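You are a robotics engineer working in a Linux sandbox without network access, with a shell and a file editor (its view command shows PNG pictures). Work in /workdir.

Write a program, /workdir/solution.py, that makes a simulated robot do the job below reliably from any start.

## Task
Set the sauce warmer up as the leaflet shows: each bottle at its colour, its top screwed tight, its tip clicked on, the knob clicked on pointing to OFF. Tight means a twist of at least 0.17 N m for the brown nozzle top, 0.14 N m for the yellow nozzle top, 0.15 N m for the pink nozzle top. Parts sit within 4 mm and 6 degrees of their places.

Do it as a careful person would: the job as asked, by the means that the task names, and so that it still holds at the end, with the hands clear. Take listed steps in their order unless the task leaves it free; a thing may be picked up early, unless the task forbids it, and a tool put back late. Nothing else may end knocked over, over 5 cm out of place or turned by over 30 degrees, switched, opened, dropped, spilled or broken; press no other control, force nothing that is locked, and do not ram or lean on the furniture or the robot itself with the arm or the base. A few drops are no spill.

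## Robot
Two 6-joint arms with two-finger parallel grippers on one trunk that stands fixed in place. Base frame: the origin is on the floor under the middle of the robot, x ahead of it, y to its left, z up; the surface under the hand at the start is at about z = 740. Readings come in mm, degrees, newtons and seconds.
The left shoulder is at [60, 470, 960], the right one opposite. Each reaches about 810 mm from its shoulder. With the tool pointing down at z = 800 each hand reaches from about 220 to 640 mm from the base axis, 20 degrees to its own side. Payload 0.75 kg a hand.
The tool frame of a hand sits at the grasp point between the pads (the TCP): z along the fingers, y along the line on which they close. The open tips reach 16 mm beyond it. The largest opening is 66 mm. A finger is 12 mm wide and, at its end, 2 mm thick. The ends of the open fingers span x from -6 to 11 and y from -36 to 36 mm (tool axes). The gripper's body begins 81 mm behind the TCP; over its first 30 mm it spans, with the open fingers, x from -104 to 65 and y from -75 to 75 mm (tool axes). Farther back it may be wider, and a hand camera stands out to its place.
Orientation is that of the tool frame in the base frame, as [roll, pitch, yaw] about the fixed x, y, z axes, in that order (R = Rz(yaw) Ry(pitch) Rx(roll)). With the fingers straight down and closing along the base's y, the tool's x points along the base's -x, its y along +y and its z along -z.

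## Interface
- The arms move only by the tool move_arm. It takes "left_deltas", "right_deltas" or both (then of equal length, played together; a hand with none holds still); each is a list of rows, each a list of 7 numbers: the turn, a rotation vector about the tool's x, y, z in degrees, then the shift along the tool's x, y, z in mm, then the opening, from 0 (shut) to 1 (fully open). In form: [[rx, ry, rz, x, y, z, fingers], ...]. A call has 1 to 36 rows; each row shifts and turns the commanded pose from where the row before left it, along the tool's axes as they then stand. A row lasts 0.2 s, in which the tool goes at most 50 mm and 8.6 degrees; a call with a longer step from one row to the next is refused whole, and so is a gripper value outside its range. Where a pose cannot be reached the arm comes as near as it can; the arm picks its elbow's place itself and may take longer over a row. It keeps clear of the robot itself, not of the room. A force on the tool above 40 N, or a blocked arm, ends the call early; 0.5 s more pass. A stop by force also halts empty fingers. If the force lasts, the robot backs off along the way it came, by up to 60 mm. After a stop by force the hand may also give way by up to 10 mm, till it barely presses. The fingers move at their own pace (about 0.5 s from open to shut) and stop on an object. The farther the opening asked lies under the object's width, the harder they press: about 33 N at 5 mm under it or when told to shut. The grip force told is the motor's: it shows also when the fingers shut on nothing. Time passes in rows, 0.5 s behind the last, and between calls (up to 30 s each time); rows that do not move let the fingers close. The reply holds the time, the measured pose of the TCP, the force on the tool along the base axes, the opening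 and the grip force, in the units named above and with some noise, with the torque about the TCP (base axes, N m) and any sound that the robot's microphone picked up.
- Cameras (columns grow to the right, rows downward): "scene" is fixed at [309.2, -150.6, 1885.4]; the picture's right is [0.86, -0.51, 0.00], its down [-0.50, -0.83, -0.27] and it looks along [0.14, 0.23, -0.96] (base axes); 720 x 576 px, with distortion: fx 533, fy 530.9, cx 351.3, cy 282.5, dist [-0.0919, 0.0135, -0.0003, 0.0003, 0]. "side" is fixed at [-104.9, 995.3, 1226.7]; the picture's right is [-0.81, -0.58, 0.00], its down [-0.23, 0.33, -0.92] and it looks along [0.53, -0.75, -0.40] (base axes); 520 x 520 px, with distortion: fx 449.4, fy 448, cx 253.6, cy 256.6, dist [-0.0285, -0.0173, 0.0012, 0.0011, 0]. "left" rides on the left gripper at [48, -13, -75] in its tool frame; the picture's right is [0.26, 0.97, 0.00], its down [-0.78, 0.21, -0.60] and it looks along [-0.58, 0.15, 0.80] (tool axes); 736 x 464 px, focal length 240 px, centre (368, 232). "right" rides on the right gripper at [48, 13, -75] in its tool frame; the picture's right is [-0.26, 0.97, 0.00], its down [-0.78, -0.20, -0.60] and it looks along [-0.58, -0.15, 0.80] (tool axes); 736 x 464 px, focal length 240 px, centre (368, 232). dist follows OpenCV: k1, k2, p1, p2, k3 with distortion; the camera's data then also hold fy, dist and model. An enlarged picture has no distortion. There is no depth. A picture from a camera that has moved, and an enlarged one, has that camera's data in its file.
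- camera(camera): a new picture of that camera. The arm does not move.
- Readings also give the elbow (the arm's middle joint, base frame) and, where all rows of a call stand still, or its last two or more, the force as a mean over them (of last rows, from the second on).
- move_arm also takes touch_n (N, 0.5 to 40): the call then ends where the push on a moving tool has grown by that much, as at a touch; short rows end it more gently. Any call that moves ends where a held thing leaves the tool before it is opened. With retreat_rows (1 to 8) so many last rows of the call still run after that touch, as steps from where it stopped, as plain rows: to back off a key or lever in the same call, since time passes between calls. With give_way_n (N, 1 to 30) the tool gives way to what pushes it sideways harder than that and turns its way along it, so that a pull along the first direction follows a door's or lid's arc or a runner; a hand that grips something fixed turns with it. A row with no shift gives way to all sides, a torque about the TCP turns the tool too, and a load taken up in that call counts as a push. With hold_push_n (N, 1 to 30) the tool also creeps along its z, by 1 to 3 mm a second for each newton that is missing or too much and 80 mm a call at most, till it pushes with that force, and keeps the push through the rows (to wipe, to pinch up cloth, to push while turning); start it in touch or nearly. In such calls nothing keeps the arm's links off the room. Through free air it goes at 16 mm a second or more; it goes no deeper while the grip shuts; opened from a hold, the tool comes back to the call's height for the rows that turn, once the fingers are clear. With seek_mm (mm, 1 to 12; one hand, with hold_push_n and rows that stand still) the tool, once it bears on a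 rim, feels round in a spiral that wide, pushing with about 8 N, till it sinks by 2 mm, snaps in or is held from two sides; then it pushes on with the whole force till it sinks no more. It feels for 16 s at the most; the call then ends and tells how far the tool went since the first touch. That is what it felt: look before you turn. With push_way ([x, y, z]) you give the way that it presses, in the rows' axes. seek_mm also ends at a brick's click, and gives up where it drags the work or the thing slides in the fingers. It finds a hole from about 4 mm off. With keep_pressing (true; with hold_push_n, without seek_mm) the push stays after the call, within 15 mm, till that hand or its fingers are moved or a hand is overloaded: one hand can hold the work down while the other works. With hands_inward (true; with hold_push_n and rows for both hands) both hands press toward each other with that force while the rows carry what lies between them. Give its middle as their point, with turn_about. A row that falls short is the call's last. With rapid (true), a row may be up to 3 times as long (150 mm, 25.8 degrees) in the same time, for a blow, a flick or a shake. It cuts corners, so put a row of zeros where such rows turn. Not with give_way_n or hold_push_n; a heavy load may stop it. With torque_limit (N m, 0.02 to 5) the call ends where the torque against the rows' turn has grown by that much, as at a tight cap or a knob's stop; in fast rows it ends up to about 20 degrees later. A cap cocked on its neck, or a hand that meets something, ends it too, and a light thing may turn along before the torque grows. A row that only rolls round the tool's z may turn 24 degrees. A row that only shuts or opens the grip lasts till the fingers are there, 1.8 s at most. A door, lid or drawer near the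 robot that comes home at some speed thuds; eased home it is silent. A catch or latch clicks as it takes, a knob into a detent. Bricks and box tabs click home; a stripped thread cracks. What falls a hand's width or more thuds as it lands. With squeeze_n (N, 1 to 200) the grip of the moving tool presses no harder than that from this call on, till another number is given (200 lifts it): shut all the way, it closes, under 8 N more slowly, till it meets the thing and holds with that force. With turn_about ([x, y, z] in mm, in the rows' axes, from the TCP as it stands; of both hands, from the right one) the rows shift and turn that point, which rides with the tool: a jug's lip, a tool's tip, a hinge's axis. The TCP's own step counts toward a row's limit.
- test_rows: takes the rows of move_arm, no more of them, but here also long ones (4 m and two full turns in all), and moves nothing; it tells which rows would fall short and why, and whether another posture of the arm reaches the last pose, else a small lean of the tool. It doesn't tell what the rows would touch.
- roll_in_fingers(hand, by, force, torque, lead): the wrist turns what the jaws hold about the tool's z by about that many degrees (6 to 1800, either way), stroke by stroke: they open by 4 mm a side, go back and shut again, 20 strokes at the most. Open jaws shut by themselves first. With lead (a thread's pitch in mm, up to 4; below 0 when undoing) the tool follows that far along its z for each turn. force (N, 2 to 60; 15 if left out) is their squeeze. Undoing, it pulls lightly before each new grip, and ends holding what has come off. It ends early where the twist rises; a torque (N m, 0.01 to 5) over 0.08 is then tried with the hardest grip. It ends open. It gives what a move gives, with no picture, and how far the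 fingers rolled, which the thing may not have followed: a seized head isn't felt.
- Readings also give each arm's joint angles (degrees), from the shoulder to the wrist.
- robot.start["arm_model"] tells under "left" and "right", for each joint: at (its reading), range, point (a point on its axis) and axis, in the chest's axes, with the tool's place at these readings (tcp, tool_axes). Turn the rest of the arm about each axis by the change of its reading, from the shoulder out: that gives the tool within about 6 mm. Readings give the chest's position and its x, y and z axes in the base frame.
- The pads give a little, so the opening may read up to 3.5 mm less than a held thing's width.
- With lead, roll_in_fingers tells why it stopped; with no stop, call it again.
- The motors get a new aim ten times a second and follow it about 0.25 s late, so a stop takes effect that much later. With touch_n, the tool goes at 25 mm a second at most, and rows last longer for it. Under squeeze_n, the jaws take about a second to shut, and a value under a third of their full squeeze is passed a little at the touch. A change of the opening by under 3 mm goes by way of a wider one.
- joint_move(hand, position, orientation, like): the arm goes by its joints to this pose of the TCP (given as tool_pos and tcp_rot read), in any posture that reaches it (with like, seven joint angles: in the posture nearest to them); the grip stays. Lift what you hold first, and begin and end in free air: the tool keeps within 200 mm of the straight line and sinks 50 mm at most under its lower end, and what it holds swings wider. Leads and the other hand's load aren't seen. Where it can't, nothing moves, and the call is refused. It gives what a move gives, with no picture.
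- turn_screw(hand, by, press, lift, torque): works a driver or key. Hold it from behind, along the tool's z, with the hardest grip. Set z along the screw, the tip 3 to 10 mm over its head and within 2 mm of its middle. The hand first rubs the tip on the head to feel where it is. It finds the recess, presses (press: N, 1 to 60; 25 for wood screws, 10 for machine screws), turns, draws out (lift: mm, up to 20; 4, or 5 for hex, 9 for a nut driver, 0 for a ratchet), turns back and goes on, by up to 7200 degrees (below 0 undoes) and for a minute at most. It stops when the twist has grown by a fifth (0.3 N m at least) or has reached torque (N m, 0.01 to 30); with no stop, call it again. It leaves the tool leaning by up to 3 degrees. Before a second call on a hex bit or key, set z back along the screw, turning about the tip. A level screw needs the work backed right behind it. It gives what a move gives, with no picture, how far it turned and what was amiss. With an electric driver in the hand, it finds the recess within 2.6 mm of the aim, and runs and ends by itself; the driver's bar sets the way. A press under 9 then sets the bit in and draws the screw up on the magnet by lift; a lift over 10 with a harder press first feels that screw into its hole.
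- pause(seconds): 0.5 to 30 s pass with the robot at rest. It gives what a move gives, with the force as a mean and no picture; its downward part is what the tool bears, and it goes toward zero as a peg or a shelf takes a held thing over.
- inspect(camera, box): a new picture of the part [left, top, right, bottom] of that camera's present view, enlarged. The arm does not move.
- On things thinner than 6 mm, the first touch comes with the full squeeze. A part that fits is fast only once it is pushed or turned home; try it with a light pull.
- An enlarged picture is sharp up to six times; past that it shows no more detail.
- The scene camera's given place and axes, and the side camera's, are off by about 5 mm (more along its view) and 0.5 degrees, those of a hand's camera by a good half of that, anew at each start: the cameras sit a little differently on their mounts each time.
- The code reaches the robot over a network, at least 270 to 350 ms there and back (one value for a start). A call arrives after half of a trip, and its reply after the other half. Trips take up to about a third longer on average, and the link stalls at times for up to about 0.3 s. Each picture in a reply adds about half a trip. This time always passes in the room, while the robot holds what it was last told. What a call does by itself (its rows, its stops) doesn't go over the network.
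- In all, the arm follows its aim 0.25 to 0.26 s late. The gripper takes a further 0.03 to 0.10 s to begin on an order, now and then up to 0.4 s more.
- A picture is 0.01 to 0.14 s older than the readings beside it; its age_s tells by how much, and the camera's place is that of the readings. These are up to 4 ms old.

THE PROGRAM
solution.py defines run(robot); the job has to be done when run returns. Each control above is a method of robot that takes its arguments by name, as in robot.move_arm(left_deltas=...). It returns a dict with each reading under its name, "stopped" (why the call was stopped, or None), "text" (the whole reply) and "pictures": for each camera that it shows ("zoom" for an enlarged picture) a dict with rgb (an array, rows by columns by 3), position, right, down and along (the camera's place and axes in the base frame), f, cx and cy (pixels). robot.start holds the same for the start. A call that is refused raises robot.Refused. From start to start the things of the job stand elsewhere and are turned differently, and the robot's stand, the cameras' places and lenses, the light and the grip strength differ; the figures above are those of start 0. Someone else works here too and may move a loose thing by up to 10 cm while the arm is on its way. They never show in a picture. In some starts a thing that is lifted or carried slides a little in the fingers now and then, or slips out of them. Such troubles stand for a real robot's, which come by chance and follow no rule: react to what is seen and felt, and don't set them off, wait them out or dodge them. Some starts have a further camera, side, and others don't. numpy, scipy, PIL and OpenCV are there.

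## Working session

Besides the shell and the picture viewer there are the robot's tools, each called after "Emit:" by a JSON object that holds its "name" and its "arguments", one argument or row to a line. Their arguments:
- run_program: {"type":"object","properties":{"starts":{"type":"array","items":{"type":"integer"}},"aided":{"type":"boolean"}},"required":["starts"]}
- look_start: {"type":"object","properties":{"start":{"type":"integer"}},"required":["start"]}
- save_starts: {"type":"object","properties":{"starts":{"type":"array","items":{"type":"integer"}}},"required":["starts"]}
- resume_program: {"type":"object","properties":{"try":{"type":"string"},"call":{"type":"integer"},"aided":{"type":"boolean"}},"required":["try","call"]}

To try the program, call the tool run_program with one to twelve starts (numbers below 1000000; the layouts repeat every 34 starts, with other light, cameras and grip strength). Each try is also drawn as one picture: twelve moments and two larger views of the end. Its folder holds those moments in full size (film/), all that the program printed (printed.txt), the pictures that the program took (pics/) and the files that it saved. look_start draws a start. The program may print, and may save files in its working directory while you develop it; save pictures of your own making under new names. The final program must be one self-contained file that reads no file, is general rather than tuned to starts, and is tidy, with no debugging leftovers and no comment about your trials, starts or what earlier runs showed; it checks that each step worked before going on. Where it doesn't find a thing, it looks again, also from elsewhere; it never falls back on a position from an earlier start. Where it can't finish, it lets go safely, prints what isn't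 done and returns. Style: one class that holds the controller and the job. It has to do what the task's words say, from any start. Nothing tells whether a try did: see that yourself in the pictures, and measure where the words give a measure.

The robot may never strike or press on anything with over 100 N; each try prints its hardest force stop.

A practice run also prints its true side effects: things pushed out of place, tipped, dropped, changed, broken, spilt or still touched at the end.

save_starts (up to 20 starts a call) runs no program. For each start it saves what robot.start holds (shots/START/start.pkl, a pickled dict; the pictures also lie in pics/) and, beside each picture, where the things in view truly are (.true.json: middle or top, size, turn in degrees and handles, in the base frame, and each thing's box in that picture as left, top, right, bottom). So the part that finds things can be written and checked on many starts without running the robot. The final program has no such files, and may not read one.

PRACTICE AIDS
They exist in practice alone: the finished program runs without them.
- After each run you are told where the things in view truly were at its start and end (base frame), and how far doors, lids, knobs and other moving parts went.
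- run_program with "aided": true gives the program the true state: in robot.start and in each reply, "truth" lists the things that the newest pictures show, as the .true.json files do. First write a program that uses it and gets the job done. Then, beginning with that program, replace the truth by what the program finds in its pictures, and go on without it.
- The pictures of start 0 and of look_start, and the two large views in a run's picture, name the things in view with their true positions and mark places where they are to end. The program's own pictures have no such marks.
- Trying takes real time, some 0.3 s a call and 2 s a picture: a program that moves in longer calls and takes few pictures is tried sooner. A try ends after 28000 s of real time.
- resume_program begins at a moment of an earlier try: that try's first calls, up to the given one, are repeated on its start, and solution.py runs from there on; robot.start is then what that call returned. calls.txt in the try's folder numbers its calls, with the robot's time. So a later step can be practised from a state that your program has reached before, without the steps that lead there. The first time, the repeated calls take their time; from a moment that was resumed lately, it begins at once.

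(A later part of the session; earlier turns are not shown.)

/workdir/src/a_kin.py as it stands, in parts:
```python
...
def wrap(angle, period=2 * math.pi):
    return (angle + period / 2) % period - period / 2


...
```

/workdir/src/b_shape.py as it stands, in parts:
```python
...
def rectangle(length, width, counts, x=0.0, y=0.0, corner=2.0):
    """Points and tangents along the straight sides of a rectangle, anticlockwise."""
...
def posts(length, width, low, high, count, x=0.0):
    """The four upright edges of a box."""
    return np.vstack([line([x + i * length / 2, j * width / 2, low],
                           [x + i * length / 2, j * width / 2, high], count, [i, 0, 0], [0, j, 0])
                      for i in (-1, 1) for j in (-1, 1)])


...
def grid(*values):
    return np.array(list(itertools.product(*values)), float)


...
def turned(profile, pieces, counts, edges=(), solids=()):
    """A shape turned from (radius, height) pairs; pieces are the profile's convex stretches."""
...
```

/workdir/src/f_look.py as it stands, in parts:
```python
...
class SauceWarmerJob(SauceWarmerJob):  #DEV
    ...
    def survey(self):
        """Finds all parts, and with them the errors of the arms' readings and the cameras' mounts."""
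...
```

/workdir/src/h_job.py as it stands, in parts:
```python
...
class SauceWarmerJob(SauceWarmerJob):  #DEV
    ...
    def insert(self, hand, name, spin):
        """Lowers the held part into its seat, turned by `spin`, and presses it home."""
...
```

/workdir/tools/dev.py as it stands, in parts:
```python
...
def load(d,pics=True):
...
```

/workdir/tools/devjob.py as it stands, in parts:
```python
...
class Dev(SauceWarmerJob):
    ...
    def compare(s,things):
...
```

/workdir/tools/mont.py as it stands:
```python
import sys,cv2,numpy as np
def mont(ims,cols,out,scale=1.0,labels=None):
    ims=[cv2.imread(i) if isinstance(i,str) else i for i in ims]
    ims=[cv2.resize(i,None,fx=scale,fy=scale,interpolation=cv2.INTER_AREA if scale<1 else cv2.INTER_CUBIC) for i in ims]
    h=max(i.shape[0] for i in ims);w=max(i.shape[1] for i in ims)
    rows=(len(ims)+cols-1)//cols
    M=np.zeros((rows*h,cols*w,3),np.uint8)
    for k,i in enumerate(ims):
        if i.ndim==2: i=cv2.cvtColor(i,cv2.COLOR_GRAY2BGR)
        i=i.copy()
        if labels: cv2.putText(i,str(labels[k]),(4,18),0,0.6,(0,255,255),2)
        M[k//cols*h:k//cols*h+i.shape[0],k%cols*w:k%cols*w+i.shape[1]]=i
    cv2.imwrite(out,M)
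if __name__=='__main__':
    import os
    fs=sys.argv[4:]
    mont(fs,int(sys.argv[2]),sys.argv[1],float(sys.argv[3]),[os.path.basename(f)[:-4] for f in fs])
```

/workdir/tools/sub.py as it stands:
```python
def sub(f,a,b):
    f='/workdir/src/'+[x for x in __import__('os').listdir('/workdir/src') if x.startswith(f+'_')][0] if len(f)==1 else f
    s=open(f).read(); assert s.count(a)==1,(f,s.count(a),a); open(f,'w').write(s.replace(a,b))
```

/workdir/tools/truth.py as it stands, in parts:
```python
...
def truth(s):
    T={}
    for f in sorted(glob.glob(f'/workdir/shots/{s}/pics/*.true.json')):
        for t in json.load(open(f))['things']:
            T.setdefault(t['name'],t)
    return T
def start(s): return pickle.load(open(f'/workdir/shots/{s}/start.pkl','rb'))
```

```bash
cd /workdir && cat tools/devjob.py tools/dev.py tools/sub.py tools/tr.sh tools/plancheck.py tools/truth.py tools/refine.py; cat solution.py
```

```text
import sys; sys.path.insert(0,'/workdir/tools')
from dev import *
import glob,importlib,os
M=importlib.import_module(os.path.basename(sorted(glob.glob('/workdir/src/[a-z]_*.py'))[-1])[:-3])
globals().update({k:v for k,v in vars(M).items() if not k.startswith('__') and k!='run'})
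np.set_printoptions(precision=1,suppress=True,linewidth=250)
TN={'warmer housing':'housing','water pan':'pan','bottle plate':'plate','thermostat knob':'knob','leaflet':'leaflet'}
for c in COLOURS: TN.update({c+' squeeze bottle':c+' bottle',c+' nozzle top':c+' top',c+' tip cap':c+' tip'})
def fmt(a):
    if isinstance(a,np.ndarray):
        if a.shape==(4,4): return '<%.1f %.1f %.1f y%.1f t%.1f>'%(*a[:3,3],yaw_of(a)/DEG,math.acos(min(1,abs(a[2,2])))/DEG)
        return '['+' '.join('%.*f'%(2 if abs(a).max()<1.5 else 1,x) for x in a.ravel())+']' if a.size else '[]'
    return '%.2f'%a if isinstance(a,(float,np.floating)) else str(a)
class Dev(SauceWarmerJob):
    def trace(s,*a): print('%4d %6.1f'%(getattr(s.robot,'n',0),s.reading['clock']),*map(fmt,a),flush=True,file=open('trace.txt','a') if os.getcwd()!='/workdir' else None)
    def shown(s,view,name,fit,T0=None,spread=None,blockers=()):
        im=np.clip(view.image[...,::-1],0,255).astype(np.uint8).copy()
        im=(255*(im/max(np.percentile(im,99),1)).clip(0,1)**0.7).astype(np.uint8)
        if hasattr(fit,'seen'):
            for p,w in zip(project(view,apply(fit.pose,fit.seen.points)),fit.weights):
                cv2.circle(im,(int(p[0]*16),int(p[1]*16)),24,(0,int(255*w),int(255*(1-w))),-1,cv2.LINE_AA,4)
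        cv2.putText(im,'%.2f %.2f'%(fit.support,fit.share),(4,im.shape[0]-8),0,0.7,(255,255,0),2)
        d='fits' if os.getcwd()!='/workdir' else 'view/fits'
        os.makedirs(d,exist_ok=True);cv2.imwrite('%s/%04d_%s.jpg'%(d,getattr(s.robot,'n',0),name.replace(' ','_')),im)
        v={k:x for k,x in vars(view).items() if k not in('layers','image','free')}
        pickle.dump(dict(view=v,png=cv2.imencode('.png',np.clip(view.image*s.white[view.camera]+.5,0,255).astype(np.uint8))[1],white=s.white[view.camera],name=name,T0=T0,spread=spread,blockers=blockers,pose=fit.pose,support=fit.support,eye=s.eye(view)),open('%s/%04d_%s.pkl'%(d,getattr(s.robot,'n',0),name.replace(' ','_')),'wb'))
    def noted(s,h):
        known=('clock','left_','right_','chest','left joints','right joints','stops so far')
        x=[l[:200] for l in s.reading['text'].split('\n') if not l.startswith(known)]
        if x: s.trace('   NOTE',*x)
    def rep(s,t,h='left'):
        r=s.reading;T=s.tool(h)
        known=('clock','left_','right_','chest','left joints','right joints')
        s.trace(t,T,'F',np.array(r.get(h+'_mean force',r[h+'_wrist_force'])),'Mz %.3f'%(T[:3,2]@r[h+'_torque']),'op',s.opening(h),r[h+'_gripper_force'])
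    def true(s,*names,cam='side'):
        r=s.robot.camera(camera=cam);T={TN.get(t['name'],t['name']):t for t in r.get('truth',[])}
        s.trace('      TRUE',*['%s %s y%s t%s'%(n,T[n]['centre'],T[n]['yaw'],T[n]['tilt']) for n in names if n in T]);return T
    def save(s,tag):
        pickle.dump(({k:v for k,v in vars(s).items() if k not in('robot','views')},s.robot.n,s.robot.start),open(f'state_{tag}.pkl'.replace(' ','_'),'wb'));s.trace('SAVED',tag)
    @classmethod
    def resume(c,robot,path):
        d,n,st=pickle.load(open(path,'rb'));s=c(SimpleNamespace(start=st));vars(s).update(d);s.robot=Log(robot);s.robot.n=n;s.robot.start=st
        print('resumed',path,robot.start.get('clock'),s.reading['clock']);return s
    def compare(s,things):
        out=[]
        for t in things:
            n=TN[t['name']]
            if n not in s.where: out.append(n+' MISSING');continue
            T=s.where[n];b=shape_of(n);d=apply(T,b.middle)-t['centre']
            out.append(n[:2]+n.split()[-1][:3]+'(%.0f,%.0f'%tuple(d[:2])+(',%.0fd'%(wrap(yaw_of(T)-t['yaw']*DEG,b.period)/DEG) if b.period else '')+')')
        print('ERR',*out)

def main(robot,state=None):
    import traceback
    j=Dev.resume(robot,'/workdir/runs/'+state) if state else Dev(Log(robot));t=time.time()
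    try: j.work()
    except Exception as e:
        j.trace('FAILED',traceback.format_exc());print('FAILED',repr(e)[:200])
    print('fitted',len(j.fitted),'real %.0f cpu %.0f'%(time.time()-t,time.process_time()))
import sys,pickle,time,atexit
sys.path.insert(0,'/workdir/src')
from a_kin import *
class Log:
    def __init__(s,robot):
        s.r=robot;s.start=robot.start;s.Refused=robot.Refused;s.f=open('log.pkl','wb');s.n=0;s.put('start',{},robot.start)
    def put(s,n,k,r):
        r=dict(r)
        if r.get('pictures'): r['pictures']={c:{a:(b if a!='rgb' else cv2.imencode('.png',b)[1]) for a,b in p.items()} for c,p in r['pictures'].items()}
        pickle.dump((n,k,r),s.f);s.f.flush()
    def note(s,**k): pickle.dump(('note',k,{}),s.f);s.f.flush()
    def __getattr__(s,n):
        def f(**k):
            s.n+=1
            r=getattr(s.r,n)(**k);s.put(n,k,r);return r
        return f
def load(d,pics=True):
    f=open(d+'/log.pkl','rb');L=[]
    while 1:
        try: n,k,r=pickle.load(f)
        except Exception: break
        if pics:
            for p in (r.get('pictures') or {}).values(): p['rgb']=cv2.imdecode(p['rgb'],1)
        L.append((n,k,r))
    return L
def read(r,h): return pose(r[h+'_tool_pos'],Rotation.from_euler('xyz',r[h+'_tcp_rot'],degrees=True).as_matrix())
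class Simple:
    def __init__(s,robot):
        s.r=Log(robot);s.last=robot.start;s.cmd={h:read(robot.start,h) for h in HANDS};s.g={h:1 for h in HANDS}
    def go(s,h,T,**k):
        a=inverse(h,s.cmd[h]);b=inverse(h,T)
        n=1
        while 1:
            P=[s.cmd[h]]+[forward(h,a+(b-a)*i/n) for i in range(1,n+1)]
            D=[inv(P[i])@P[i+1] for i in range(n)]
            rows=np.array([[*np.degrees(rotvec(d[:3,:3])),*d[:3,3],s.g[h]] for d in D])
            if np.linalg.norm(rows[:,:3],axis=1).max()<8.3 and np.linalg.norm(rows[:,3:6],axis=1).max()<40: break
            n+=1
        rows=rows.tolist()+[[0]*6+[s.g[h]]]*2
        for i in range(0,len(rows),36):
            s.last=s.r.move_arm(**{h+'_deltas':rows[i:i+36]},**k)
            if s.last['stopped']: print('STOP',s.last['stopped'])
        s.cmd[h]=T;s.r.note(hand=h,cmd=T)
        return s.last
def sub(f,a,b):
    f='/workdir/src/'+[x for x in __import__('os').listdir('/workdir/src') if x.startswith(f+'_')][0] if len(f)==1 else f
    s=open(f).read(); assert s.count(a)==1,(f,s.count(a),a); open(f,'w').write(s.replace(a,b))
#!/bin/bash
# tr.sh RUN from to [exclude-regex]
awk -v a=${2:-0} -v b=${3:-99999} '$1+0>=a && $1+0<=b' /workdir/runs/$1/trace.txt | grep -Ev "${4:-search|settle|NOTE out}" | cut -c1-190 | sed -E 's/^ *([0-9]+) +[0-9.]+ /\1 /'
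import sys; sys.path.insert(0,'/workdir/tools')
from devjob import *
from truth import truth,start
def world(s):
    j=Dev(SimpleNamespace(start=start(s)));j.holes=dict(zip(COLOURS,(-1,0,1)))
    for t in truth(s).values():
        n=TN[t['name']];j.where[n]=pose([*t['centre'][:2],740],rot_z(t['yaw']*DEG if shape_of(n).period else 0))
    return j
tl=lambda P:round(math.acos(min(1,-P[2,2]))/DEG)
if __name__=='__main__':
  for s in map(int,sys.argv[1:]):
    j=world(s);out=[];t=time.time()
    for n in PARTS:
        tag=n[0]+kind_of(n)[:2]
        if n not in j.where: out.append(tag+':?');j.where[n]=j.seat(n);continue
        a,b=j.stances(n,j.where[n]),j.goal_stances(n)
        p=j.plan(n,a,b);p.final=True
        if p.cost>7: p=min(p,j.plan_relay(n,a,b),key=lambda p:p.cost-2*p.final)
        if p.cost==np.inf: out.append(tag+':NO'+('take' if j.plan(n,a,a).cost==np.inf else '')+('give' if j.plan(n,b,b).cost==np.inf else ''))
        else: out.append('%s%s%d/%.0f'%('' if p.final else '>',p.hand[0],tl(p.take),p.cost))
        j.where[n]=j.seat(n)
        if kind_of(n)=='top':
            try: h,st=j.plan_stroke(n);out[-1]+='(%d,%d)'%(tl(st[0]),(len(st)-1)*7.5) if tl(st[0]) or len(st)<41 else ''
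            except RuntimeError: out[-1]+='(NO)'
            j.where[n]=shifted(j.where[n],-6*UP)
    print(s,*out,'%.0fs'%(time.time()-t),flush=True)
import json,glob,pickle
def truth(s):
    T={}
    for f in sorted(glob.glob(f'/workdir/shots/{s}/pics/*.true.json')):
        for t in json.load(open(f))['things']:
            T.setdefault(t['name'],t)
    return T
def start(s): return pickle.load(open(f'/workdir/shots/{s}/start.pkl','rb'))
import sys; sys.path.insert(0,'/workdir/tools')
from devjob import *
import inspect
def items(*pats):
    out=[]
    for p in pats:
        for f in sorted(glob.glob('/workdir/runs/'+p+'.pkl')):
            d=pickle.load(open(f,'rb'));v=SimpleNamespace(**d['view'],layers={});v.image=cv2.imdecode(d['png'],1).astype(np.float32)/np.float32(d['white'])
            v.free=free_mask(v,d['blockers'][:1]);v.bl=d['blockers']
            out.append(SimpleNamespace(view=v,T=d['pose'],prior=d['T0'],L=d['spread'],spread=np.r_[.02,.02,.02,3,3,1.5],file=f,name=d['name'].replace(' held',''),support=d['support'],eye=d['eye']))
    return out
def defaults(f): return {k:float(p.default) for k,p in inspect.signature(f).parameters.items()}
def dimsfit(build,D,items,widths,fixed=()):
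    keys=[k for k in D if k not in fixed];N=len(keys)
    for wd in widths:
        body=build(**D);pert=[build(**{**D,k:D[k]+.001}) for k in keys];A=np.eye(N)*.3;b=np.zeros(N);keep=[]
        for it in items:
            u,T=it.view,it.T;s=visible_edges(u,body,T,u.bl)
            if len(s.points)<12: it.sup=0;continue
            pl,st=edge_peaks(u,s,2.5*wd+2,1);lk=st*np.exp(-.5*(pl/wd)**2);j=lk.argmax(1);rows=np.arange(len(j))
            off=lambda X:np.sum((project(u,X)-s.pixels)*s.normals,1);n0=len(outline_from(body,inv(T)[:3,3])[0])
            Qs=[outline_from(p,inv(T)[:3,3])[0] for p in pert]
            J=np.stack([off(apply(T,Q[s.index]))*1e3 if len(Q)==n0 else rows*0. for Q in Qs]+[off(apply(nudged(T,e,np.zeros(3)),s.points))*1e4 for e in np.eye(6)*1e-4],1)
            w=lk[rows,j]*s.lengths;H=J.T@(J*w[:,None]);g=J.T@(w*pl[rows,j]);bk=inv(T)@it.prior
            H[N:,N:]+=np.diag(it.spread**-2.);g[N:]+=np.r_[rotvec(bk[:3,:3]),bk[:3,3]]/it.spread**2
            Hc=np.linalg.inv(H[N:,N:]);A+=H[:N,:N]-H[:N,N:]@Hc@H[N:,:N];b+=g[:N]-H[:N,N:]@Hc@g[N:];keep.append((it,Hc,H[N:,:N],g[N:]));it.sup=w.sum()/s.lengths.sum();it.seen=s;it.weights=w/s.lengths
        x=np.linalg.solve(A,b)
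        for k,a in zip(keys,x): D[k]+=a
        for it,Hc,Hn,g in keep: it.T=it.pose=nudged(it.T,Hc@(g-Hn@x),np.zeros(3))
    print({k:round(float(v),2) for k,v in D.items()},'sup %.2f min %.2f'%(np.mean([i.sup for i in items]),min(i.sup for i in items)))
    return D
def show(its,out='view/m.png',cols=3,sc=.75):
    ims=[]
    for it in its:
        im=np.clip(it.view.image[...,::-1],0,255).astype(np.uint8).copy();im=(255*(im/max(np.percentile(im,99),1)).clip(0,1)**0.7).astype(np.uint8)
        for p,w in zip(project(it.view,apply(it.pose,it.seen.points)),it.weights): cv2.circle(im,(int(p[0]*16),int(p[1]*16)),24,(0,int(255*w),int(255*(1-w))),-1,cv2.LINE_AA,4)
        cv2.putText(im,it.file[14:-4].replace('/fits/',' ')+' %.2f'%it.sup,(4,im.shape[0]-8),0,0.7,(255,255,0),2)
        ims.append(cv2.resize(im,(int(736*sc),int(464*sc)),interpolation=cv2.INTER_AREA))
    ims+=[ims[0]*0]*(-len(ims)%cols);cv2.imwrite(out,np.vstack([np.hstack(ims[i:i+cols]) for i in range(0,len(ims),cols)]))
import sys; sys.path.insert(0,'/workdir/tools')
from devjob import *
def run(robot): main(robot,'018_start21/state_pink_bottle.pkl')
```

```bash
cd /workdir && tools/tr.sh 023_start21 190 345 | cut -c1-170
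```

```text
193 plan brown top 1.89 left True <0.5 -1.9 21.7 y105.0 t0.0> <506.6 327.6 908.8 y72.0 t0.0>
195 measure brown top 0.80 1.00 <378.3 20.9 740.0 y-0.0 t0.1> [-0.21 -0.37 -0.04] [1.00 0.00 0.00]
203 shut 39.00 27.20 [2.0 -1.3 2.7]
205 held brown top 0.79 0.90 [-0.06 0.01 -0.92] [0.32 -0.13 0.00] 39.00
207 measure brown bottle 0.89 0.47 <506.4 327.5 764.7 y-93.0 t0.2> [-0.22 -0.13 -1.23] [0.84 0.00 0.00]
208 held brown top 0.78 0.90 [0.08 -0.04 -0.12] [0.16 0.18 -0.00] 39.00
213 held brown top 0.78 0.90 [-0.08 0.03 0.13] [-0.31 -0.05 0.00] 39.00
213 sunk 5.1 off [-0.8  0.3] <510.0 326.9 931.1 y177.1 t1.4> F [-5.4 1.2 1.3] Mz -0.011 op 39.00 27.10
214 home [-1.2  0.5 -2.4] <509.7 327.1 928.6 y177.1 t1.7> F [-0.8 0.3 7.6] Mz -0.018 op 39.00 27.30
220 measure brown top 0.82 1.00 <504.5 326.9 905.6 y-93.0 t1.0> [-2.0 -0.2 -2.0] [1.00 0.00 0.00]
220 seated brown top [-1.8 -0.4 -2.0] -1.68 -0.00
220 SAVED on brown top
220 stroke left 41 <-1.4 -1.4 21.7 y45.1 t0.0>
226 pressed 6 <502.9 329.1 925.4 y-47.8 t0.2> F [8.8 -3.7 16.8] Mz -0.020 op 38.90 27.40
228 turned <502.8 325.6 923.2 y12.1 t0.3> F [15.8 -5.8 6.9] Mz -0.089 op 38.90 26.70
228 total 300.00 0
235 pressed 6 <503.7 327.7 923.5 y-48.4 t0.1> F [8.9 -2.2 17.7] Mz -0.030 op 39.00 27.00
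237 turned <501.6 324.9 921.8 y11.8 t0.1> F [9.2 -4.3 5.0] Mz -0.050 op 39.00 27.40
237 total 600.00 0
245 pressed 16 <502.7 327.5 921.2 y-47.7 t0.2> F [1.3 0.9 25.5] Mz 0.059 op 38.70 26.70
247 turned <501.1 326.8 919.8 y12.5 t0.1> F [6.6 -3.0 18.8] Mz -0.080 op 38.60 26.80
247 total 900.00 0
255 pressed 18 <503.4 328.8 918.1 y-47.8 t0.3> F [6.1 -2.6 34.0] Mz -0.011 op 39.00 26.80
257 turned <500.7 327.7 918.5 y12.9 t0.6> F [13.2 -4.2 20.2] Mz -0.218 op 38.90 26.80
257 total 1200.00 0
264 pressed 22 <503.1 328.5 919.1 y-47.9 t0.5> F [1.2 -1.1 32.4] Mz 0.037 op 38.90 26.50
265    NOTE stopped in row 3 (left hand): the torque grew by the amount asked; the commanded pose is now the measured one
265 turned <502.6 328.5 920.1 y-62.5 t0.4> F [-4.1 1.3 2.2] Mz 0.041 op 38.70 26.80
265 total 1215.00 1
271    NOTE stopped in row 4 (left hand): the force on the tool passed its limit at 40 N (the readings are from after the stop); the commanded pose is now the measured on
271 pressed 22 <503.5 327.4 921.4 y-48.1 t0.2> F [9.0 -2.6 37.8] Mz -0.009 op 38.70 26.30
273    NOTE stopped in row 27 (left hand): the force on the tool passed its limit at 40 N (the readings are from after the stop); the commanded pose is now the measured o
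273 turned <504.4 327.5 921.2 y126.3 t0.6> F [2.4 -0.5 4.2] Mz 0.130 op 38.70 27.30
273 total 1402.50 1
279    NOTE stopped in row 3 (left hand): the force on the tool passed its limit at 42 N (the readings are from after the stop); the commanded pose is now the measured on
279 pressed 22 <502.8 328.9 920.7 y-48.0 t0.1> F [6.3 -1.2 34.8] Mz 0.010 op 38.70 28.00
281    NOTE stopped in row 3 (left hand): the torque grew by the amount asked; the commanded pose is now the measured one
281 turned <503.2 328.6 920.8 y-53.9 t0.2> F [8.1 -3.6 5.9] Mz 0.060 op 38.70 27.10
281 total 1410.00 2
286 measure brown top 0.56 1.00 <505.7 326.2 897.0 y-93.0 t0.5> [-0.8 -0.9 -4.6] [0.64 0.00 0.00]
286 seated brown top [-0.6 -0.8 -4.6] -4.38 0.00
286 SAVED brown top
314 plan yellow top 4.21 left True <-1.5 2.6 23.7 y120.0 t22.0> <501.1 257.2 907.4 y41.9 t0.0>
316 measure yellow top 0.71 1.00 <394.3 -94.7 739.9 y0.0 t0.4> [-0.22 0.55 -0.11] [0.00 1.00 0.00]
322 shut 38.70 26.90 [-1.6 2.8 -0.4]
324 held yellow top 0.68 0.87 [-0.84 0.16 -0.08] [-0.03 -0.30 -0.01] 38.70
326 measure yellow bottle 0.83 0.81 <500.3 256.9 763.8 y-93.1 t0.1> [-0.81 -0.31 -0.76] [0.00 0.80 0.00]
327 held yellow top 0.70 0.86 [0.06 -0.10 -0.12] [0.09 0.14 0.00] 38.70
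335 held yellow top 0.66 0.86 [0.06 -0.07 -0.03] [0.05 -0.12 0.00] 38.70
335 sunk 6.7 off [ 0.2 -0.8] <494.0 258.4 928.2 y161.8 t20.9> F [-1.5 1.0 4.2] Mz -0.018 op 38.70 27.30
336 home [-1.3 -0.5 -1.4] <492.7 258.7 928.2 y161.8 t20.5> F [1.9 -1.3 -1.4] Mz 0.053 op 38.70 26.60
342 measure yellow top 0.65 1.00 <500.1 257.4 905.4 y-93.1 t0.3> [0.10 0.23 -1.29] [0.00 1.00 0.00]
342 seated yellow top [0.06 0.13 -1.29] -1.19 0.00
342 SAVED on yellow top
342 stroke left 41 <-1.6 -1.2 21.7 y37.3 t0.0>
```

View /workdir/start0/pics/000_side.png

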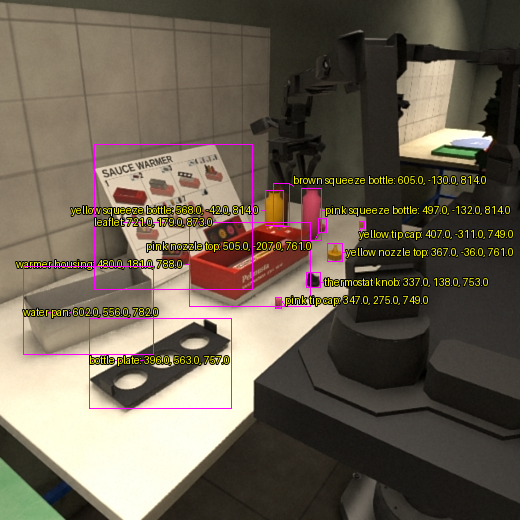

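```bash
cd /workdir && tools/tr.sh 023_start21 343 700 'search|settle|NOTE out| held ' | cut -c1-150; cat runs/023_start21/printed.txt | head -40; ls runs/023_start21
```

```text
346 pressed 6 <500.3 258.5 927.1 y-55.5 t0.6> F [8.4 -5.2 20.5] Mz -0.040 op 38.70 26.90
348 turned <497.4 255.5 925.5 y4.4 t0.4> F [15.1 -8.8 9.0] Mz -0.049 op 38.70 27.70
348 total 300.00 0
355 pressed 6 <499.1 258.7 922.6 y-55.9 t0.1> F [2.8 -1.3 16.7] Mz -0.020 op 39.00 26.80
357 turned <497.4 256.6 920.4 y4.3 t0.5> F [14.8 -7.9 6.5] Mz -0.051 op 39.00 27.20
357 total 600.00 0
364 pressed 16 <498.4 259.2 918.9 y-55.8 t0.2> F [2.1 0.2 27.1] Mz 0.020 op 38.60 26.80
365    NOTE stopped in row 26 (left hand): the torque grew by the amount asked; the commanded pose is now the measured one
365 turned <500.0 254.9 917.9 y121.4 t0.6> F [8.4 -3.8 7.5] Mz 0.031 op 38.40 26.80
365 total 780.00 1
371 pressed 16 <498.2 259.0 919.1 y-56.0 t0.3> F [10.7 -5.3 32.9] Mz -0.008 op 38.90 27.30
373 turned <496.4 257.6 919.4 y5.0 t0.4> F [13.7 -7.2 17.9] Mz -0.091 op 38.70 27.10
373 total 1080.00 1
381    NOTE stopped in row 3 (left hand): the force on the tool passed its limit at 40 N (the readings are from after the stop); the commanded pose is
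381 pressed 21 <498.6 258.5 920.1 y-56.0 t0.3> F [6.4 -3.4 32.5] Mz -0.008 op 38.70 27.30
383    NOTE stopped in row 7 (left hand): the torque grew by the amount asked; the commanded pose is now the measured one
383 turned <499.5 258.9 920.4 y-83.7 t0.1> F [3.3 -2.4 4.2] Mz 0.090 op 38.70 26.90
383 total 1110.00 2
388 measure yellow top 0.82 1.00 <499.1 258.2 899.4 y-93.1 t0.3> [-0.93 1.10 -1.24] [0.00 0.98 0.00]
388 seated yellow top [-0.88 1.00 -1.24] -1.15 -0.00
388 SAVED yellow top
416 plan pink top 2.06 right False <1.7 1.0 21.7 y-150.0 t0.0> <290.0 -0.0 740.0 y15.0 t0.0>
418 measure pink top 0.61 1.00 <356.1 -292.9 739.8 y-0.0 t0.2> [1.6 2.4 -0.2] [0.00 0.00 0.13]
425 shut 38.60 26.70 [-1.0 -0.9 -2.0]
431 set down [1.7 1.5 2.0]
435 plan pink top 1.40 left True <1.0 -1.7 21.7 y120.0 t0.0> <497.1 186.0 908.8 y11.9 t0.0>
438 measure pink top 0.79 1.00 <291.1 -0.3 740.4 y15.0 t0.0> [-0.6 -2.1 0.4] [0.00 0.00 1.00]
441 shut 38.90 27.30 [-0.67 -1.18 -1.49]
445 measure pink bottle 0.90 0.50 <495.9 186.0 765.1 y-93.1 t0.0> [-1.27 -0.04 -0.75] [0.00 0.00 0.69]
450 sunk 0.7 off [-0.7  0.3] <497.1 184.4 932.7 y132.0 t1.2> F [-10.4 7.3 3.1] Mz 0.030 op 38.90 27.10
452 sunk 1.1 off [ 0.6 -2.1] <498.2 182.1 932.5 y131.9 t0.6> F [-3.9 2.3 7.2] Mz 0.011 op 38.90 27.30
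454 sunk 1.4 off [ 2.8 -3. ] <500.1 181.5 931.6 y131.8 t0.3> F [-11.3 7.8 5.5] Mz -0.059 op 38.90 27.10
456 sunk 3.7 off [ 4.7 -5.1] <501.7 179.7 928.8 y131.8 t0.1> F [1.8 -1.3 5.0] Mz -0.020 op 38.90 26.90
458 sunk 8.2 off [ 1.8 -5. ] <499.3 179.2 925.2 y131.5 t0.6> F [-13.7 7.6 3.5] Mz 0.000 op 38.90 27.50
459 home [ 2.4 -4.9 -2.2] <499.8 179.3 925.6 y131.6 t0.4> F [8.6 -5.8 1.7] Mz -0.008 op 38.90 26.70
465 measure pink top 0.68 1.00 <498.8 183.5 905.5 y-93.1 t0.0> [2.8 -2.5 -2.6] [0.00 0.00 1.00]
465 seated pink top [2.8 -2.5 -2.6] -2.54 0.00
465 SAVED on pink top
465 stroke left 41 <-1.7 -1.0 21.7 y29.9 t0.0>
470 pressed 6 <495.6 186.6 924.9 y-63.1 t0.9> F [3.6 -3.4 13.3] Mz -0.067 op 38.70 26.60
472 turned <495.6 184.3 923.5 y-3.0 t0.5> F [6.7 -5.4 5.1] Mz -0.080 op 38.70 26.70
472 total 300.00 0
481 pressed 6 <496.1 185.8 925.4 y-63.4 t0.2> F [-3.6 2.9 9.6] Mz 0.030 op 39.00 27.00
483 turned <495.9 182.7 923.4 y-3.3 t0.2> F [11.9 -8.7 7.8] Mz -0.029 op 39.00 26.60
483 total 600.00 0
492 pressed 16 <497.8 186.3 921.7 y-63.3 t0.1> F [-5.9 3.1 22.2] Mz -0.039 op 38.70 26.60
494 turned <495.8 183.8 920.0 y-2.7 t0.3> F [8.8 -6.5 19.9] Mz -0.170 op 38.70 26.50
494 total 900.00 0
501 pressed 18 <498.5 184.3 919.1 y-62.9 t0.4> F [9.3 -5.3 35.4] Mz 0.012 op 38.70 27.30
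502    NOTE stopped in row 21 (left hand): the torque grew by the amount asked; the commanded pose is now the measured one
502 turned <499.3 184.7 919.8 y146.2 t1.0> F [1.5 -0.9 3.2] Mz 0.109 op 38.70 27.10
502 total 1050.00 1
508 pressed 21 <497.9 184.7 919.7 y-63.3 t0.3> F [6.1 -3.5 35.4] Mz 0.000 op 38.70 26.80
509    NOTE stopped in row 3 (left hand): the torque grew by the amount asked; the commanded pose is now the measured one
509 turned <496.8 184.9 920.6 y-66.0 t0.2> F [4.2 -2.8 3.9] Mz 0.099 op 38.70 27.40
509 total 1057.50 2
514 measure pink top 0.79 1.00 <497.8 185.4 899.7 y-93.1 t0.2> [1.8 -0.6 -2.4] [0.00 0.00 1.00]
514 seated pink top [1.9 -0.7 -2.4] -2.28 -0.00
514 SAVED pink top
514 plan brown tip 2.57 left True <-1.9 -0.5 21.7 y15.0 t0.0> <506.1 326.4 929.3 y162.0 t0.0>
517 measure brown tip 0.82 1.00 <251.5 196.9 739.9 y-0.0 t0.2> [-1.5 -0.5 -0.1] [1.00 0.00 0.00]
522 shut 12.50 27.30 [-0.9 1.6 0.4]
526 measure brown top 0.57 0.88 <505.5 326.2 896.3 y-93.0 t0.0> [-0.58 -0.14 -0.76] [1.00 0.00 0.00]
535 sunk 4.6 off [-0.6  0.4] <506.2 326.2 955.2 y176.9 t0.6> F [-5.7 2.1 1.1] Mz -0.010 op 12.50 26.90
536    NOTE heard: snap
536 click 3 [-0.8 -0.1  2.4] <506.1 325.7 952.6 y176.9 t0.9> F [-12.5 4.7 5.5] Mz -0.018 op 12.50 27.20
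542 measure brown tip 0.77 1.00 <505.1 326.5 931.0 y-93.0 t0.9> [-0.4 0.3 2.4] [1.00 0.00 0.00]
542 seated brown tip [-0.2 0.2 2.4] 2.51 -0.00
542 SAVED brown tip
542 plan yellow tip 2.46 left True <-0.1 0.3 22.9 y105.0 t10.0> <499.2 258.1 931.7 y41.9 t0.0>
544 measure yellow tip 0.87 1.00 <293.0 -83.2 740.8 y0.0 t0.1> [-0.04 -0.55 0.76] [0.00 1.00 0.00]
550 shut 12.20 27.30 [0.5 -0.2 3.3]
554 measure yellow top 0.76 1.00 <500.5 255.4 899.0 y-93.1 t0.2> [1.3 -2.6 -0.4] [0.00 1.00 0.00]
559 sunk 6.6 off [0.1 0. ] <498.3 256.9 955.4 y146.7 t9.3> F [-1.9 0.3 3.3] Mz -0.057 op 12.20 26.70
560 click 3 [-0.   0.3  0.9] <498.2 257.2 953.4 y146.8 t9.0> F [-1.4 0.9 9.2] Mz -0.002 op 12.20 27.20
561    NOTE heard: snap
561 click 8 [ 0.2  0.1 -0.4] <498.5 256.9 952.1 y146.7 t9.0> F [1.3 -0.6 17.1] Mz -0.045 op 12.20 27.30
567 measure yellow tip 0.79 1.00 <500.7 255.4 931.9 y-93.1 t0.1> [0.15 -0.04 0.56] [0.00 1.00 0.00]
567 seated yellow tip [0.15 -0.05 0.56] 0.56 -0.00
567 SAVED yellow tip
567 plan pink tip 1.93 right False <1.7 1.0 21.7 y-150.0 t0.0> <336.8 -20.0 740.0 y60.0 t0.0>
570 measure pink tip 0.72 1.00 <506.2 -181.3 740.9 y-0.0 t0.3> [1.23 1.38 0.94] [0.00 0.00 0.52]
574 shut 12.20 26.70 [-1.2 -1.4 -1.6]
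580 set down [1.3 0.9 1.9]
584 plan pink tip 1.33 left True <-1.7 -1.0 21.7 y30.0 t0.0> <497.9 185.3 932.0 y101.9 t0.0>
587 measure pink tip 0.75 1.00 <338.0 -22.4 740.7 y60.0 t0.2> [-0.3 -3.5 0.7] [0.00 0.00 1.00]
593 shut 12.50 27.50 [-0.7 0.3 1.9]
597 measure pink top 0.72 1.00 <497.6 186.0 899.5 y-93.1 t0.0> [-0.32 0.74 -0.21] [0.00 0.00 1.00]
601 sunk 8.3 off [-0.5 -0.7] <497.9 184.4 956.1 y132.1 t0.7> F [-14.5 10.2 -3.1] Mz 0.030 op 12.50 27.00
602 click 3 [-0.1 -1.   0.7] <498.3 184.1 955.5 y132.1 t0.7> F [-11.4 8.5 4.2] Mz 0.030 op 12.50 26.80
603    NOTE heard: snap
603 click 8 [ 0.2 -1.2 -0.8] <498.6 183.9 954.0 y132.1 t0.8> F [4.5 -2.3 19.4] Mz 0.052 op 12.50 26.90
609 measure pink tip 0.61 1.00 <497.5 185.9 932.4 y-93.1 t0.5> [-0.09 -0.13 0.61] [0.00 0.00 1.00]
609 seated pink tip [0.01 -0.16 0.61] 0.67 -0.00
609 SAVED pink tip
609 plan knob 7.19 left True <-0.0 -7.1 30.2 y90.0 t24.0> <491.4 104.5 827.3 y-92.9 t0.0>
611 measure knob 0.61 1.00 <293.2 96.7 741.9 y-8.8 t0.4> [0.2 -0.0 1.9] [0.00 0.00 0.00]
614 shut 9.00 26.80 [-0.10 -0.50 0.12]
618 measure housing 0.90 0.16 <491.2 223.9 740.6 y-93.0 t0.1> [-0.24 0.02 0.14] [0.28 0.00 0.07]
622 sunk 4.7 off [-1.1 -0.1] <482.8 104.4 861.3 y-3.9 t24.8> F [-6.2 8.7 1.9] Mz -0.024 op 9.00 27.00
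623    NOTE heard: snap
623 click 3 [-0.7 -0.4  0.3] <483.3 104.2 858.2 y-3.7 t24.7> F [3.3 -2.7 8.1] Mz -0.004 op 9.00 26.50
629 measure knob 0.70 1.00 <491.0 104.6 829.2 y-93.2 t1.9> [-0.1 0.1 1.7] [0.27 0.03 0.00]
629 seated knob [0.1 0.2 1.7] 2.30 -0.20
629 SAVED knob
resumed /workdir/runs/018_start21/state_pink_bottle.pkl 414.6 414.1
fitted 12 real 759 cpu 20
calls.txt
film
film.png
fits
log.pkl
pics
printed.txt
solution.py
state_brown_tip.pkl
state_brown_top.pkl
state_knob.pkl
state_on_brown_top.pkl
state_on_pink_top.pkl
state_on_yellow_top.pkl
state_pink_tip.pkl
state_pink_top.pkl
state_yellow_tip.pkl
state_yellow_top.pkl
trace.txt
```

```bash
cd /workdir && cp -r src /tmp/src_023 && cat > /tmp/e1.py <<'EOF'
import sys; sys.path.insert(0,'/workdir/tools')
from sub import sub
sub('c','turned([(6.75, 0), (6.75, 14), (5.1, 18.8)]','turned([(6.9, 0), (6.9, 14), (5.1, 18.8)]')
sub('c','''    body = turned([(16.9, 0), (16.9, 7.5), (15.6, 12)], [(0, 2)], [32, 32, 24],
                  [rim(rectangle(9.6, 28, (4, 12)), 25.5), posts(9.6, 28, 12, 25.5, 3),
                   rim(rectangle(3, 11, (2, 8), 0, 7.5, 0), 26, below=90)],
                  [grid((-4.8, 4.8), (-14, 14), (12, 25.5))])''','''    body = turned([(16.9, 0), (16.9, 9), (15.5, 12)], [(0, 2)], [32, 32, 24],
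                  [rim(rectangle(9.8, 28.6, (4, 12)), 25), posts(9.8, 28.6, 12, 25, 3),
                   rim(rectangle(2.8, 10.7, (2, 8), 0, 7.6, 0), 25.5, below=90)],
                  [grid((-4.9, 4.9), (-14.3, 14.3), (12, 25))])''')
sub('c','''(0, 0, 142.9), 5.7),
         "tip": ("{} top", (0, 0, 32.3), 9.7)''','''(0, 0, 141.4), 7.2),
         "tip": ("{} top", (0, 0, 32.7), 9.3)''')
sub('d','''    return (np.clip((width - np.abs(wrap(hue - middle, 360))) / 5, 0, 1)
            * np.clip((saturation - pale) / 0.15, 0, 1))''','''    hue = wrap(hue, 360)
    off = np.abs(hue - middle)
    if colour in ("yellow", "pink"):                # where red is burnt out, the true hue is redder
        off = np.where(image[..., 0] > 240, np.minimum(off, np.abs(0.6 * hue - middle)), off)
    return np.clip((width - off) / 5, 0, 1) * np.clip((saturation - pale) / 0.15, 0, 1)''')
EOF
python3 /tmp/e1.py; ls runs | tr '\n' ' '; grep -E "search|calib|first|fingers|labels" runs/018_start21/trace.txt | cut -c1-200 | head -30; ls shots | wc -l; ls /tmp/*.py
```

```text
003_start10 003_start26 004_start0 005_start0 005_start24 006_start0 006_start27 007_start0 008_start0 009_start0 010_start0 011_start1 011_start2 011_start3 012_start1 012_start2 012_start3 013_start0 014_start0 015_start0 016_start0 017_start0 017_start21 018_start0 018_start21 019_start0 020_start0 021_start0 022_start0 023_start21    5   10.2 search housing 0.60 <497.0 216.0 740.0 y-94.4 t0.0>
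  21   44.0 fingers right 0.84 [-1.7 -3.5 -4.8]
  21   44.0 first right [0.49 0.99 0.25 0.66 0.22 0.21 0.55 0.48]
  38   78.0 fingers left 0.89 [1.6 2.5 -1.6]
  38   78.0 first left [0.95 0.72 0.83 1.00 0.88 0.83 0.84 1.00]
  38   78.0 calibrate 6 23.70 [0.9 0.0 0.1 -1.6 1.5 3.1] [-2.0 -0.9 -0.2 3.5 0.2 -0.2] [1.5 2.5 -1.6] [-1.8 -3.4 -4.8] [1.1 2.8 -7.1]
  38   78.0 search leaflet 0.39 <689.0 196.0 740.0 y-89.0 t0.0>
  38   78.0 search plate 0.34 <371.7 563.3 740.0 y69.0 t0.0>
  38   78.0 search pan 0.36 <565.0 576.7 740.0 y78.2 t0.0>
  38   78.0 search pink bottle 0.29 <604.9 -116.0 740.0 y0.0 t0.0>
  38   78.0 search yellow bottle 0.35 <525.9 -34.6 740.0 y0.0 t0.0>
  38   78.0 search brown bottle 0.44 <624.6 -207.3 740.0 y0.0 t0.0>
  38   78.0 calibrate 41 96.30 [1.3 -0.2 0.4 -1.7 1.2 3.2] [-0.1 -0.6 -0.3 1.3 0.1 2.1] [1.4 2.5 -1.5] [-1.7 -3.4 -4.8] [1.8 2.4 -5.3]
  38   78.0 search pink top 0.25 <353.9 -292.8 740.0 y0.0 t0.0>
  38   78.0 search yellow top 0.23 <393.7 -91.9 740.0 y0.0 t0.0>
  38   78.0 search brown top 0.43 <380.4 21.8 740.0 y0.0 t0.0>
  38   78.0 search knob 0.51 <294.2 98.3 740.0 y-12.0 t0.0>
  38   78.0 calibrate 56 93.10 [1.0 -0.2 0.5 -1.6 1.2 3.2] [0.2 -0.3 -0.3 0.8 0.2 2.8] [1.4 2.4 -1.5] [-1.6 -3.4 -4.8] [2.0 2.6 -5.9]
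  38   78.0 search pink tip 0.37 <505.0 -182.7 740.0 y0.0 t0.0>
  38   78.0 search yellow tip 0.35 <293.0 -82.7 740.0 y0.0 t0.0>
  38   78.0 search brown tip 0.31 <253.0 197.3 740.0 y0.0 t0.0>
  38   78.0 labels [3.2 0.0 0.0 0.1 4.8 0.0 0.0 0.0 5.3] {'brown': -1, 'yellow': 0, 'pink': 1}
34
/tmp/e1.py
/tmp/t1.py
/tmp/t2.py
```

```bash
cd /workdir && cat /tmp/t1.py; cat > tools/replay.py <<'EOF'
import sys; sys.path.insert(0,'/workdir/tools')
from devjob import *
from truth import truth
class Replay(Dev):
    """survey on the pictures of an earlier run"""
    def travel(s,*a,**k): pass
    def vantage(s,*a,**k): pass
def replay(run,quiet=False):
    L=load('/workdir/runs/'+run,False);st=L[0][2]
    def dec(r):
        for p in r['pictures'].values(): p['rgb']=cv2.imdecode(p['rgb'],1)
        return r
    pics=iter([r for n,k,r in L if n=='camera'])
    j=Replay(SimpleNamespace(start=dec(st),camera=lambda camera:dec(next(pics))))
    j.log=[]
    if quiet: j.trace=lambda *a:j.log.append(a)
    j.survey();return j
if __name__=='__main__':
    for run in sys.argv[1:]:
        j=replay(run,True)
        print(run,*['%s %.2f'%(a[1][:2]+a[1].split()[-1][:3],a[2]) for a in j.log if a[0]=='search'])
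        print('   ',*map(fmt,[a for a in j.log if a[0]=='calibrate'][-1][1:5]))
        j.compare(truth(int(run.split('start')[1])%34).values())
EOF
python3 tools/replay.py 018_start21 018_start0; ls runs/018_start21/pics | head -30 | tr '\n' ' '
```

```text
import sys; sys.path.insert(0,'/workdir/tools')
from devjob import *
L=load('runs/006_start0',False)
for n,k,r in L[:3]:
    print(n,r['text'][:1500])
# accuracy of travel end points
for n,k,r in L:
    if n=='move_arm':
        h='left' if 'left_deltas' in k else 'right'
        print(h,len(k[h+'_deltas']),r[h+'_tool_pos'],r[h+'_tcp_rot'],r[h+'_wrist_force'])
018_start21 hohou 0.60 lelea 0.39 plpla 0.33 papan 0.36 pibot 0.33 yebot 0.48 brbot 0.44 pitop 0.37 yetop 0.40 brtop 0.43 knkno 0.51 pitip 0.37 yetip 0.43 brtip 0.31
    60 91.80 [1.1 -0.2 0.5 -1.6 1.2 3.2] [0.3 -0.2 -0.3 0.7 -0.0 2.7]
ERR hohou(-4,4,1d) papan(-7,5,1d) plpla(-8,3,1d) brbot(2,4) yebot(-1,4) pibot(1,4) brtop(-2,3) brtip(-3,0) yetop(-1,3) yetip(-1,0) pitop(1,2) pitip(0,5) knkno(-2,1,8d) lelea(-2,6,1d)
018_start0 hohou 0.62 lelea 0.56 plpla 0.52 papan 0.50 pibot 0.53 yebot 0.56 brbot 0.57 pitop 0.63 yetop 0.63 brtop 0.61 knkno 0.56 pitip 0.59 yetip 0.59 brtip 0.47
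    92 84.90 [-0.0 0.2 -0.2 -0.0 -0.2 2.8] [0.8 0.2 -0.2 -2.3 0.0 1.0]
ERR hohou(1,-1,0d) papan(2,-0,-0d) plpla(2,-0,-0d) brbot(1,-2) yebot(1,-1) pibot(1,-1) brtop(1,-1) brtip(1,-2) yetop(1,-1) yetip(1,-1) pitop(1,-1) pitip(2,1) knkno(1,-0,-19d) lelea(2,-1,0d)
000_left.json 000_left.png 000_right.json 000_right.png 000_scene.json 000_scene.png 000_side.json 000_side.png 007_scene.json 007_scene.png 010_right.json 010_right.png 012_right.json 012_right.png 015_right.json 015_right.png 017_right.json 017_right.png 020_right.json 020_right.png 022_right.json 022_right.png 025_right.json 025_right.png 027_right.json 027_right.png 031_left.json 031_left.png 034_left.json 034_left.png 
```

```bash
cd /workdir && python3 tools/mont.py view/m.png 2 0.8 runs/018_start21/pics/010_right.png runs/018_start21/pics/022_right.png runs/018_start21/pics/031_left.png runs/018_start21/pics/034_left.png
```

```text
(no output)
```

View /workdir/view/m.png

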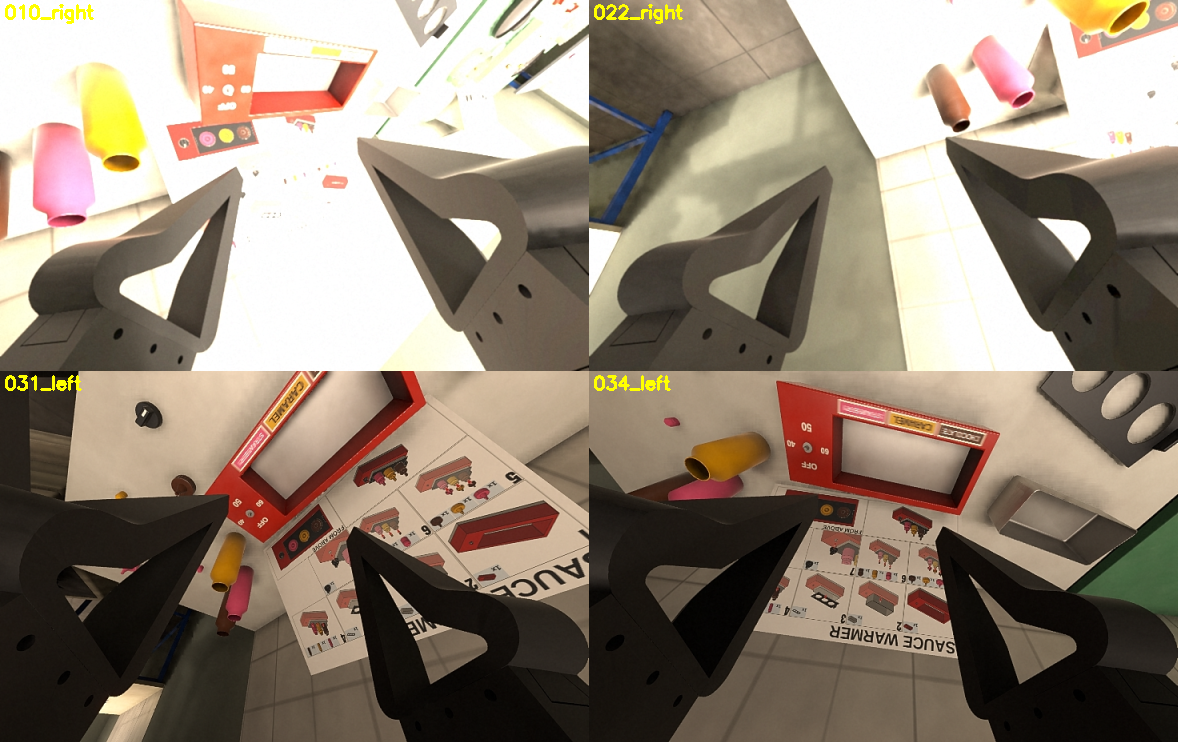

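```bash
cd /workdir && cat > /tmp/t3.py <<'EOF'
import sys; sys.path.insert(0,'/workdir/tools')
from truth import *
import numpy as np
for s in range(34):
    p=start(s)['pictures']
    print(s,*['%s %3d/%.2f'%(c[0],np.percentile(p[c]['rgb'][...,1],90),(p[c]['rgb'].min(2)>245).mean()) for c in('left','right','scene')],end=' | ' if s%3<2 else '\n')
EOF
python3 /tmp/t3.py; python3 - <<'EOF'
import cv2,glob,numpy as np
for f in sorted(glob.glob('/workdir/runs/018_start21/pics/*right.png'))[:14]:
    im=cv2.imread(f);print(f[-14:],int(np.percentile(im[...,1],90)),int(im.mean()),im[400:440,640:700].mean().round())
EOF
```

```text
0 l 191/0.00 r 156/0.00 s 171/0.00 | 1 l 202/0.00 r 179/0.00 s  96/0.00 | 2 l 194/0.00 r 179/0.00 s 157/0.00
3 l 227/0.00 r 171/0.00 s 187/0.00 | 4 l 208/0.00 r 168/0.00 s 158/0.00 | 5 l 252/0.06 r 225/0.03 s 196/0.00
6 l 209/0.00 r 158/0.00 s 186/0.00 | 7 l 234/0.05 r 209/0.01 s 159/0.00 | 8 l 231/0.00 r 166/0.00 s 164/0.00
9 l 231/0.00 r 207/0.00 s 192/0.00 | 10 l 199/0.00 r 168/0.00 s 151/0.00 | 11 l 255/0.15 r 239/0.05 s 215/0.00
12 l 215/0.00 r 180/0.00 s 187/0.00 | 13 l 187/0.00 r 218/0.01 s 171/0.00 | 14 l 198/0.00 r 200/0.00 s 204/0.00
15 l 206/0.00 r 179/0.00 s 156/0.00 | 16 l 211/0.00 r 188/0.00 s 206/0.00 | 17 l 207/0.00 r 111/0.00 s 179/0.00
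18 l 172/0.00 r 195/0.00 s 174/0.00 | 19 l 164/0.00 r 175/0.00 s 158/0.00 | 20 l 193/0.00 r 165/0.00 s 157/0.00
21 l 188/0.00 r 255/0.45 s 161/0.00 | 22 l 202/0.00 r 172/0.00 s 173/0.00 | 23 l 228/0.00 r 186/0.00 s 189/0.00
24 l 205/0.00 r 157/0.00 s 145/0.00 | 25 l 223/0.00 r 188/0.00 s 185/0.00 | 26 l 175/0.00 r 160/0.00 s 161/0.00
27 l 174/0.00 r 174/0.00 s 176/0.00 | 28 l 255/0.05 r 187/0.00 s 175/0.00 | 29 l 195/0.00 r 149/0.00 s 164/0.00
30 l 222/0.00 r 203/0.00 s 206/0.00 | 31 l 167/0.00 r 157/0.00 s 153/0.00 | 32 l 195/0.00 r 178/0.00 s 166/0.00
33 l 187/0.00 r 169/0.00 s 174/0.00 | /000_right.png 255 175 69.0
/010_right.png 255 194 93.0
/012_right.png 255 191 89.0
/015_right.png 255 184 85.0
/017_right.png 255 180 74.0
/020_right.png 255 189 90.0
/022_right.png 255 153 46.0
/025_right.png 255 135 78.0
/027_right.png 255 150 45.0
```

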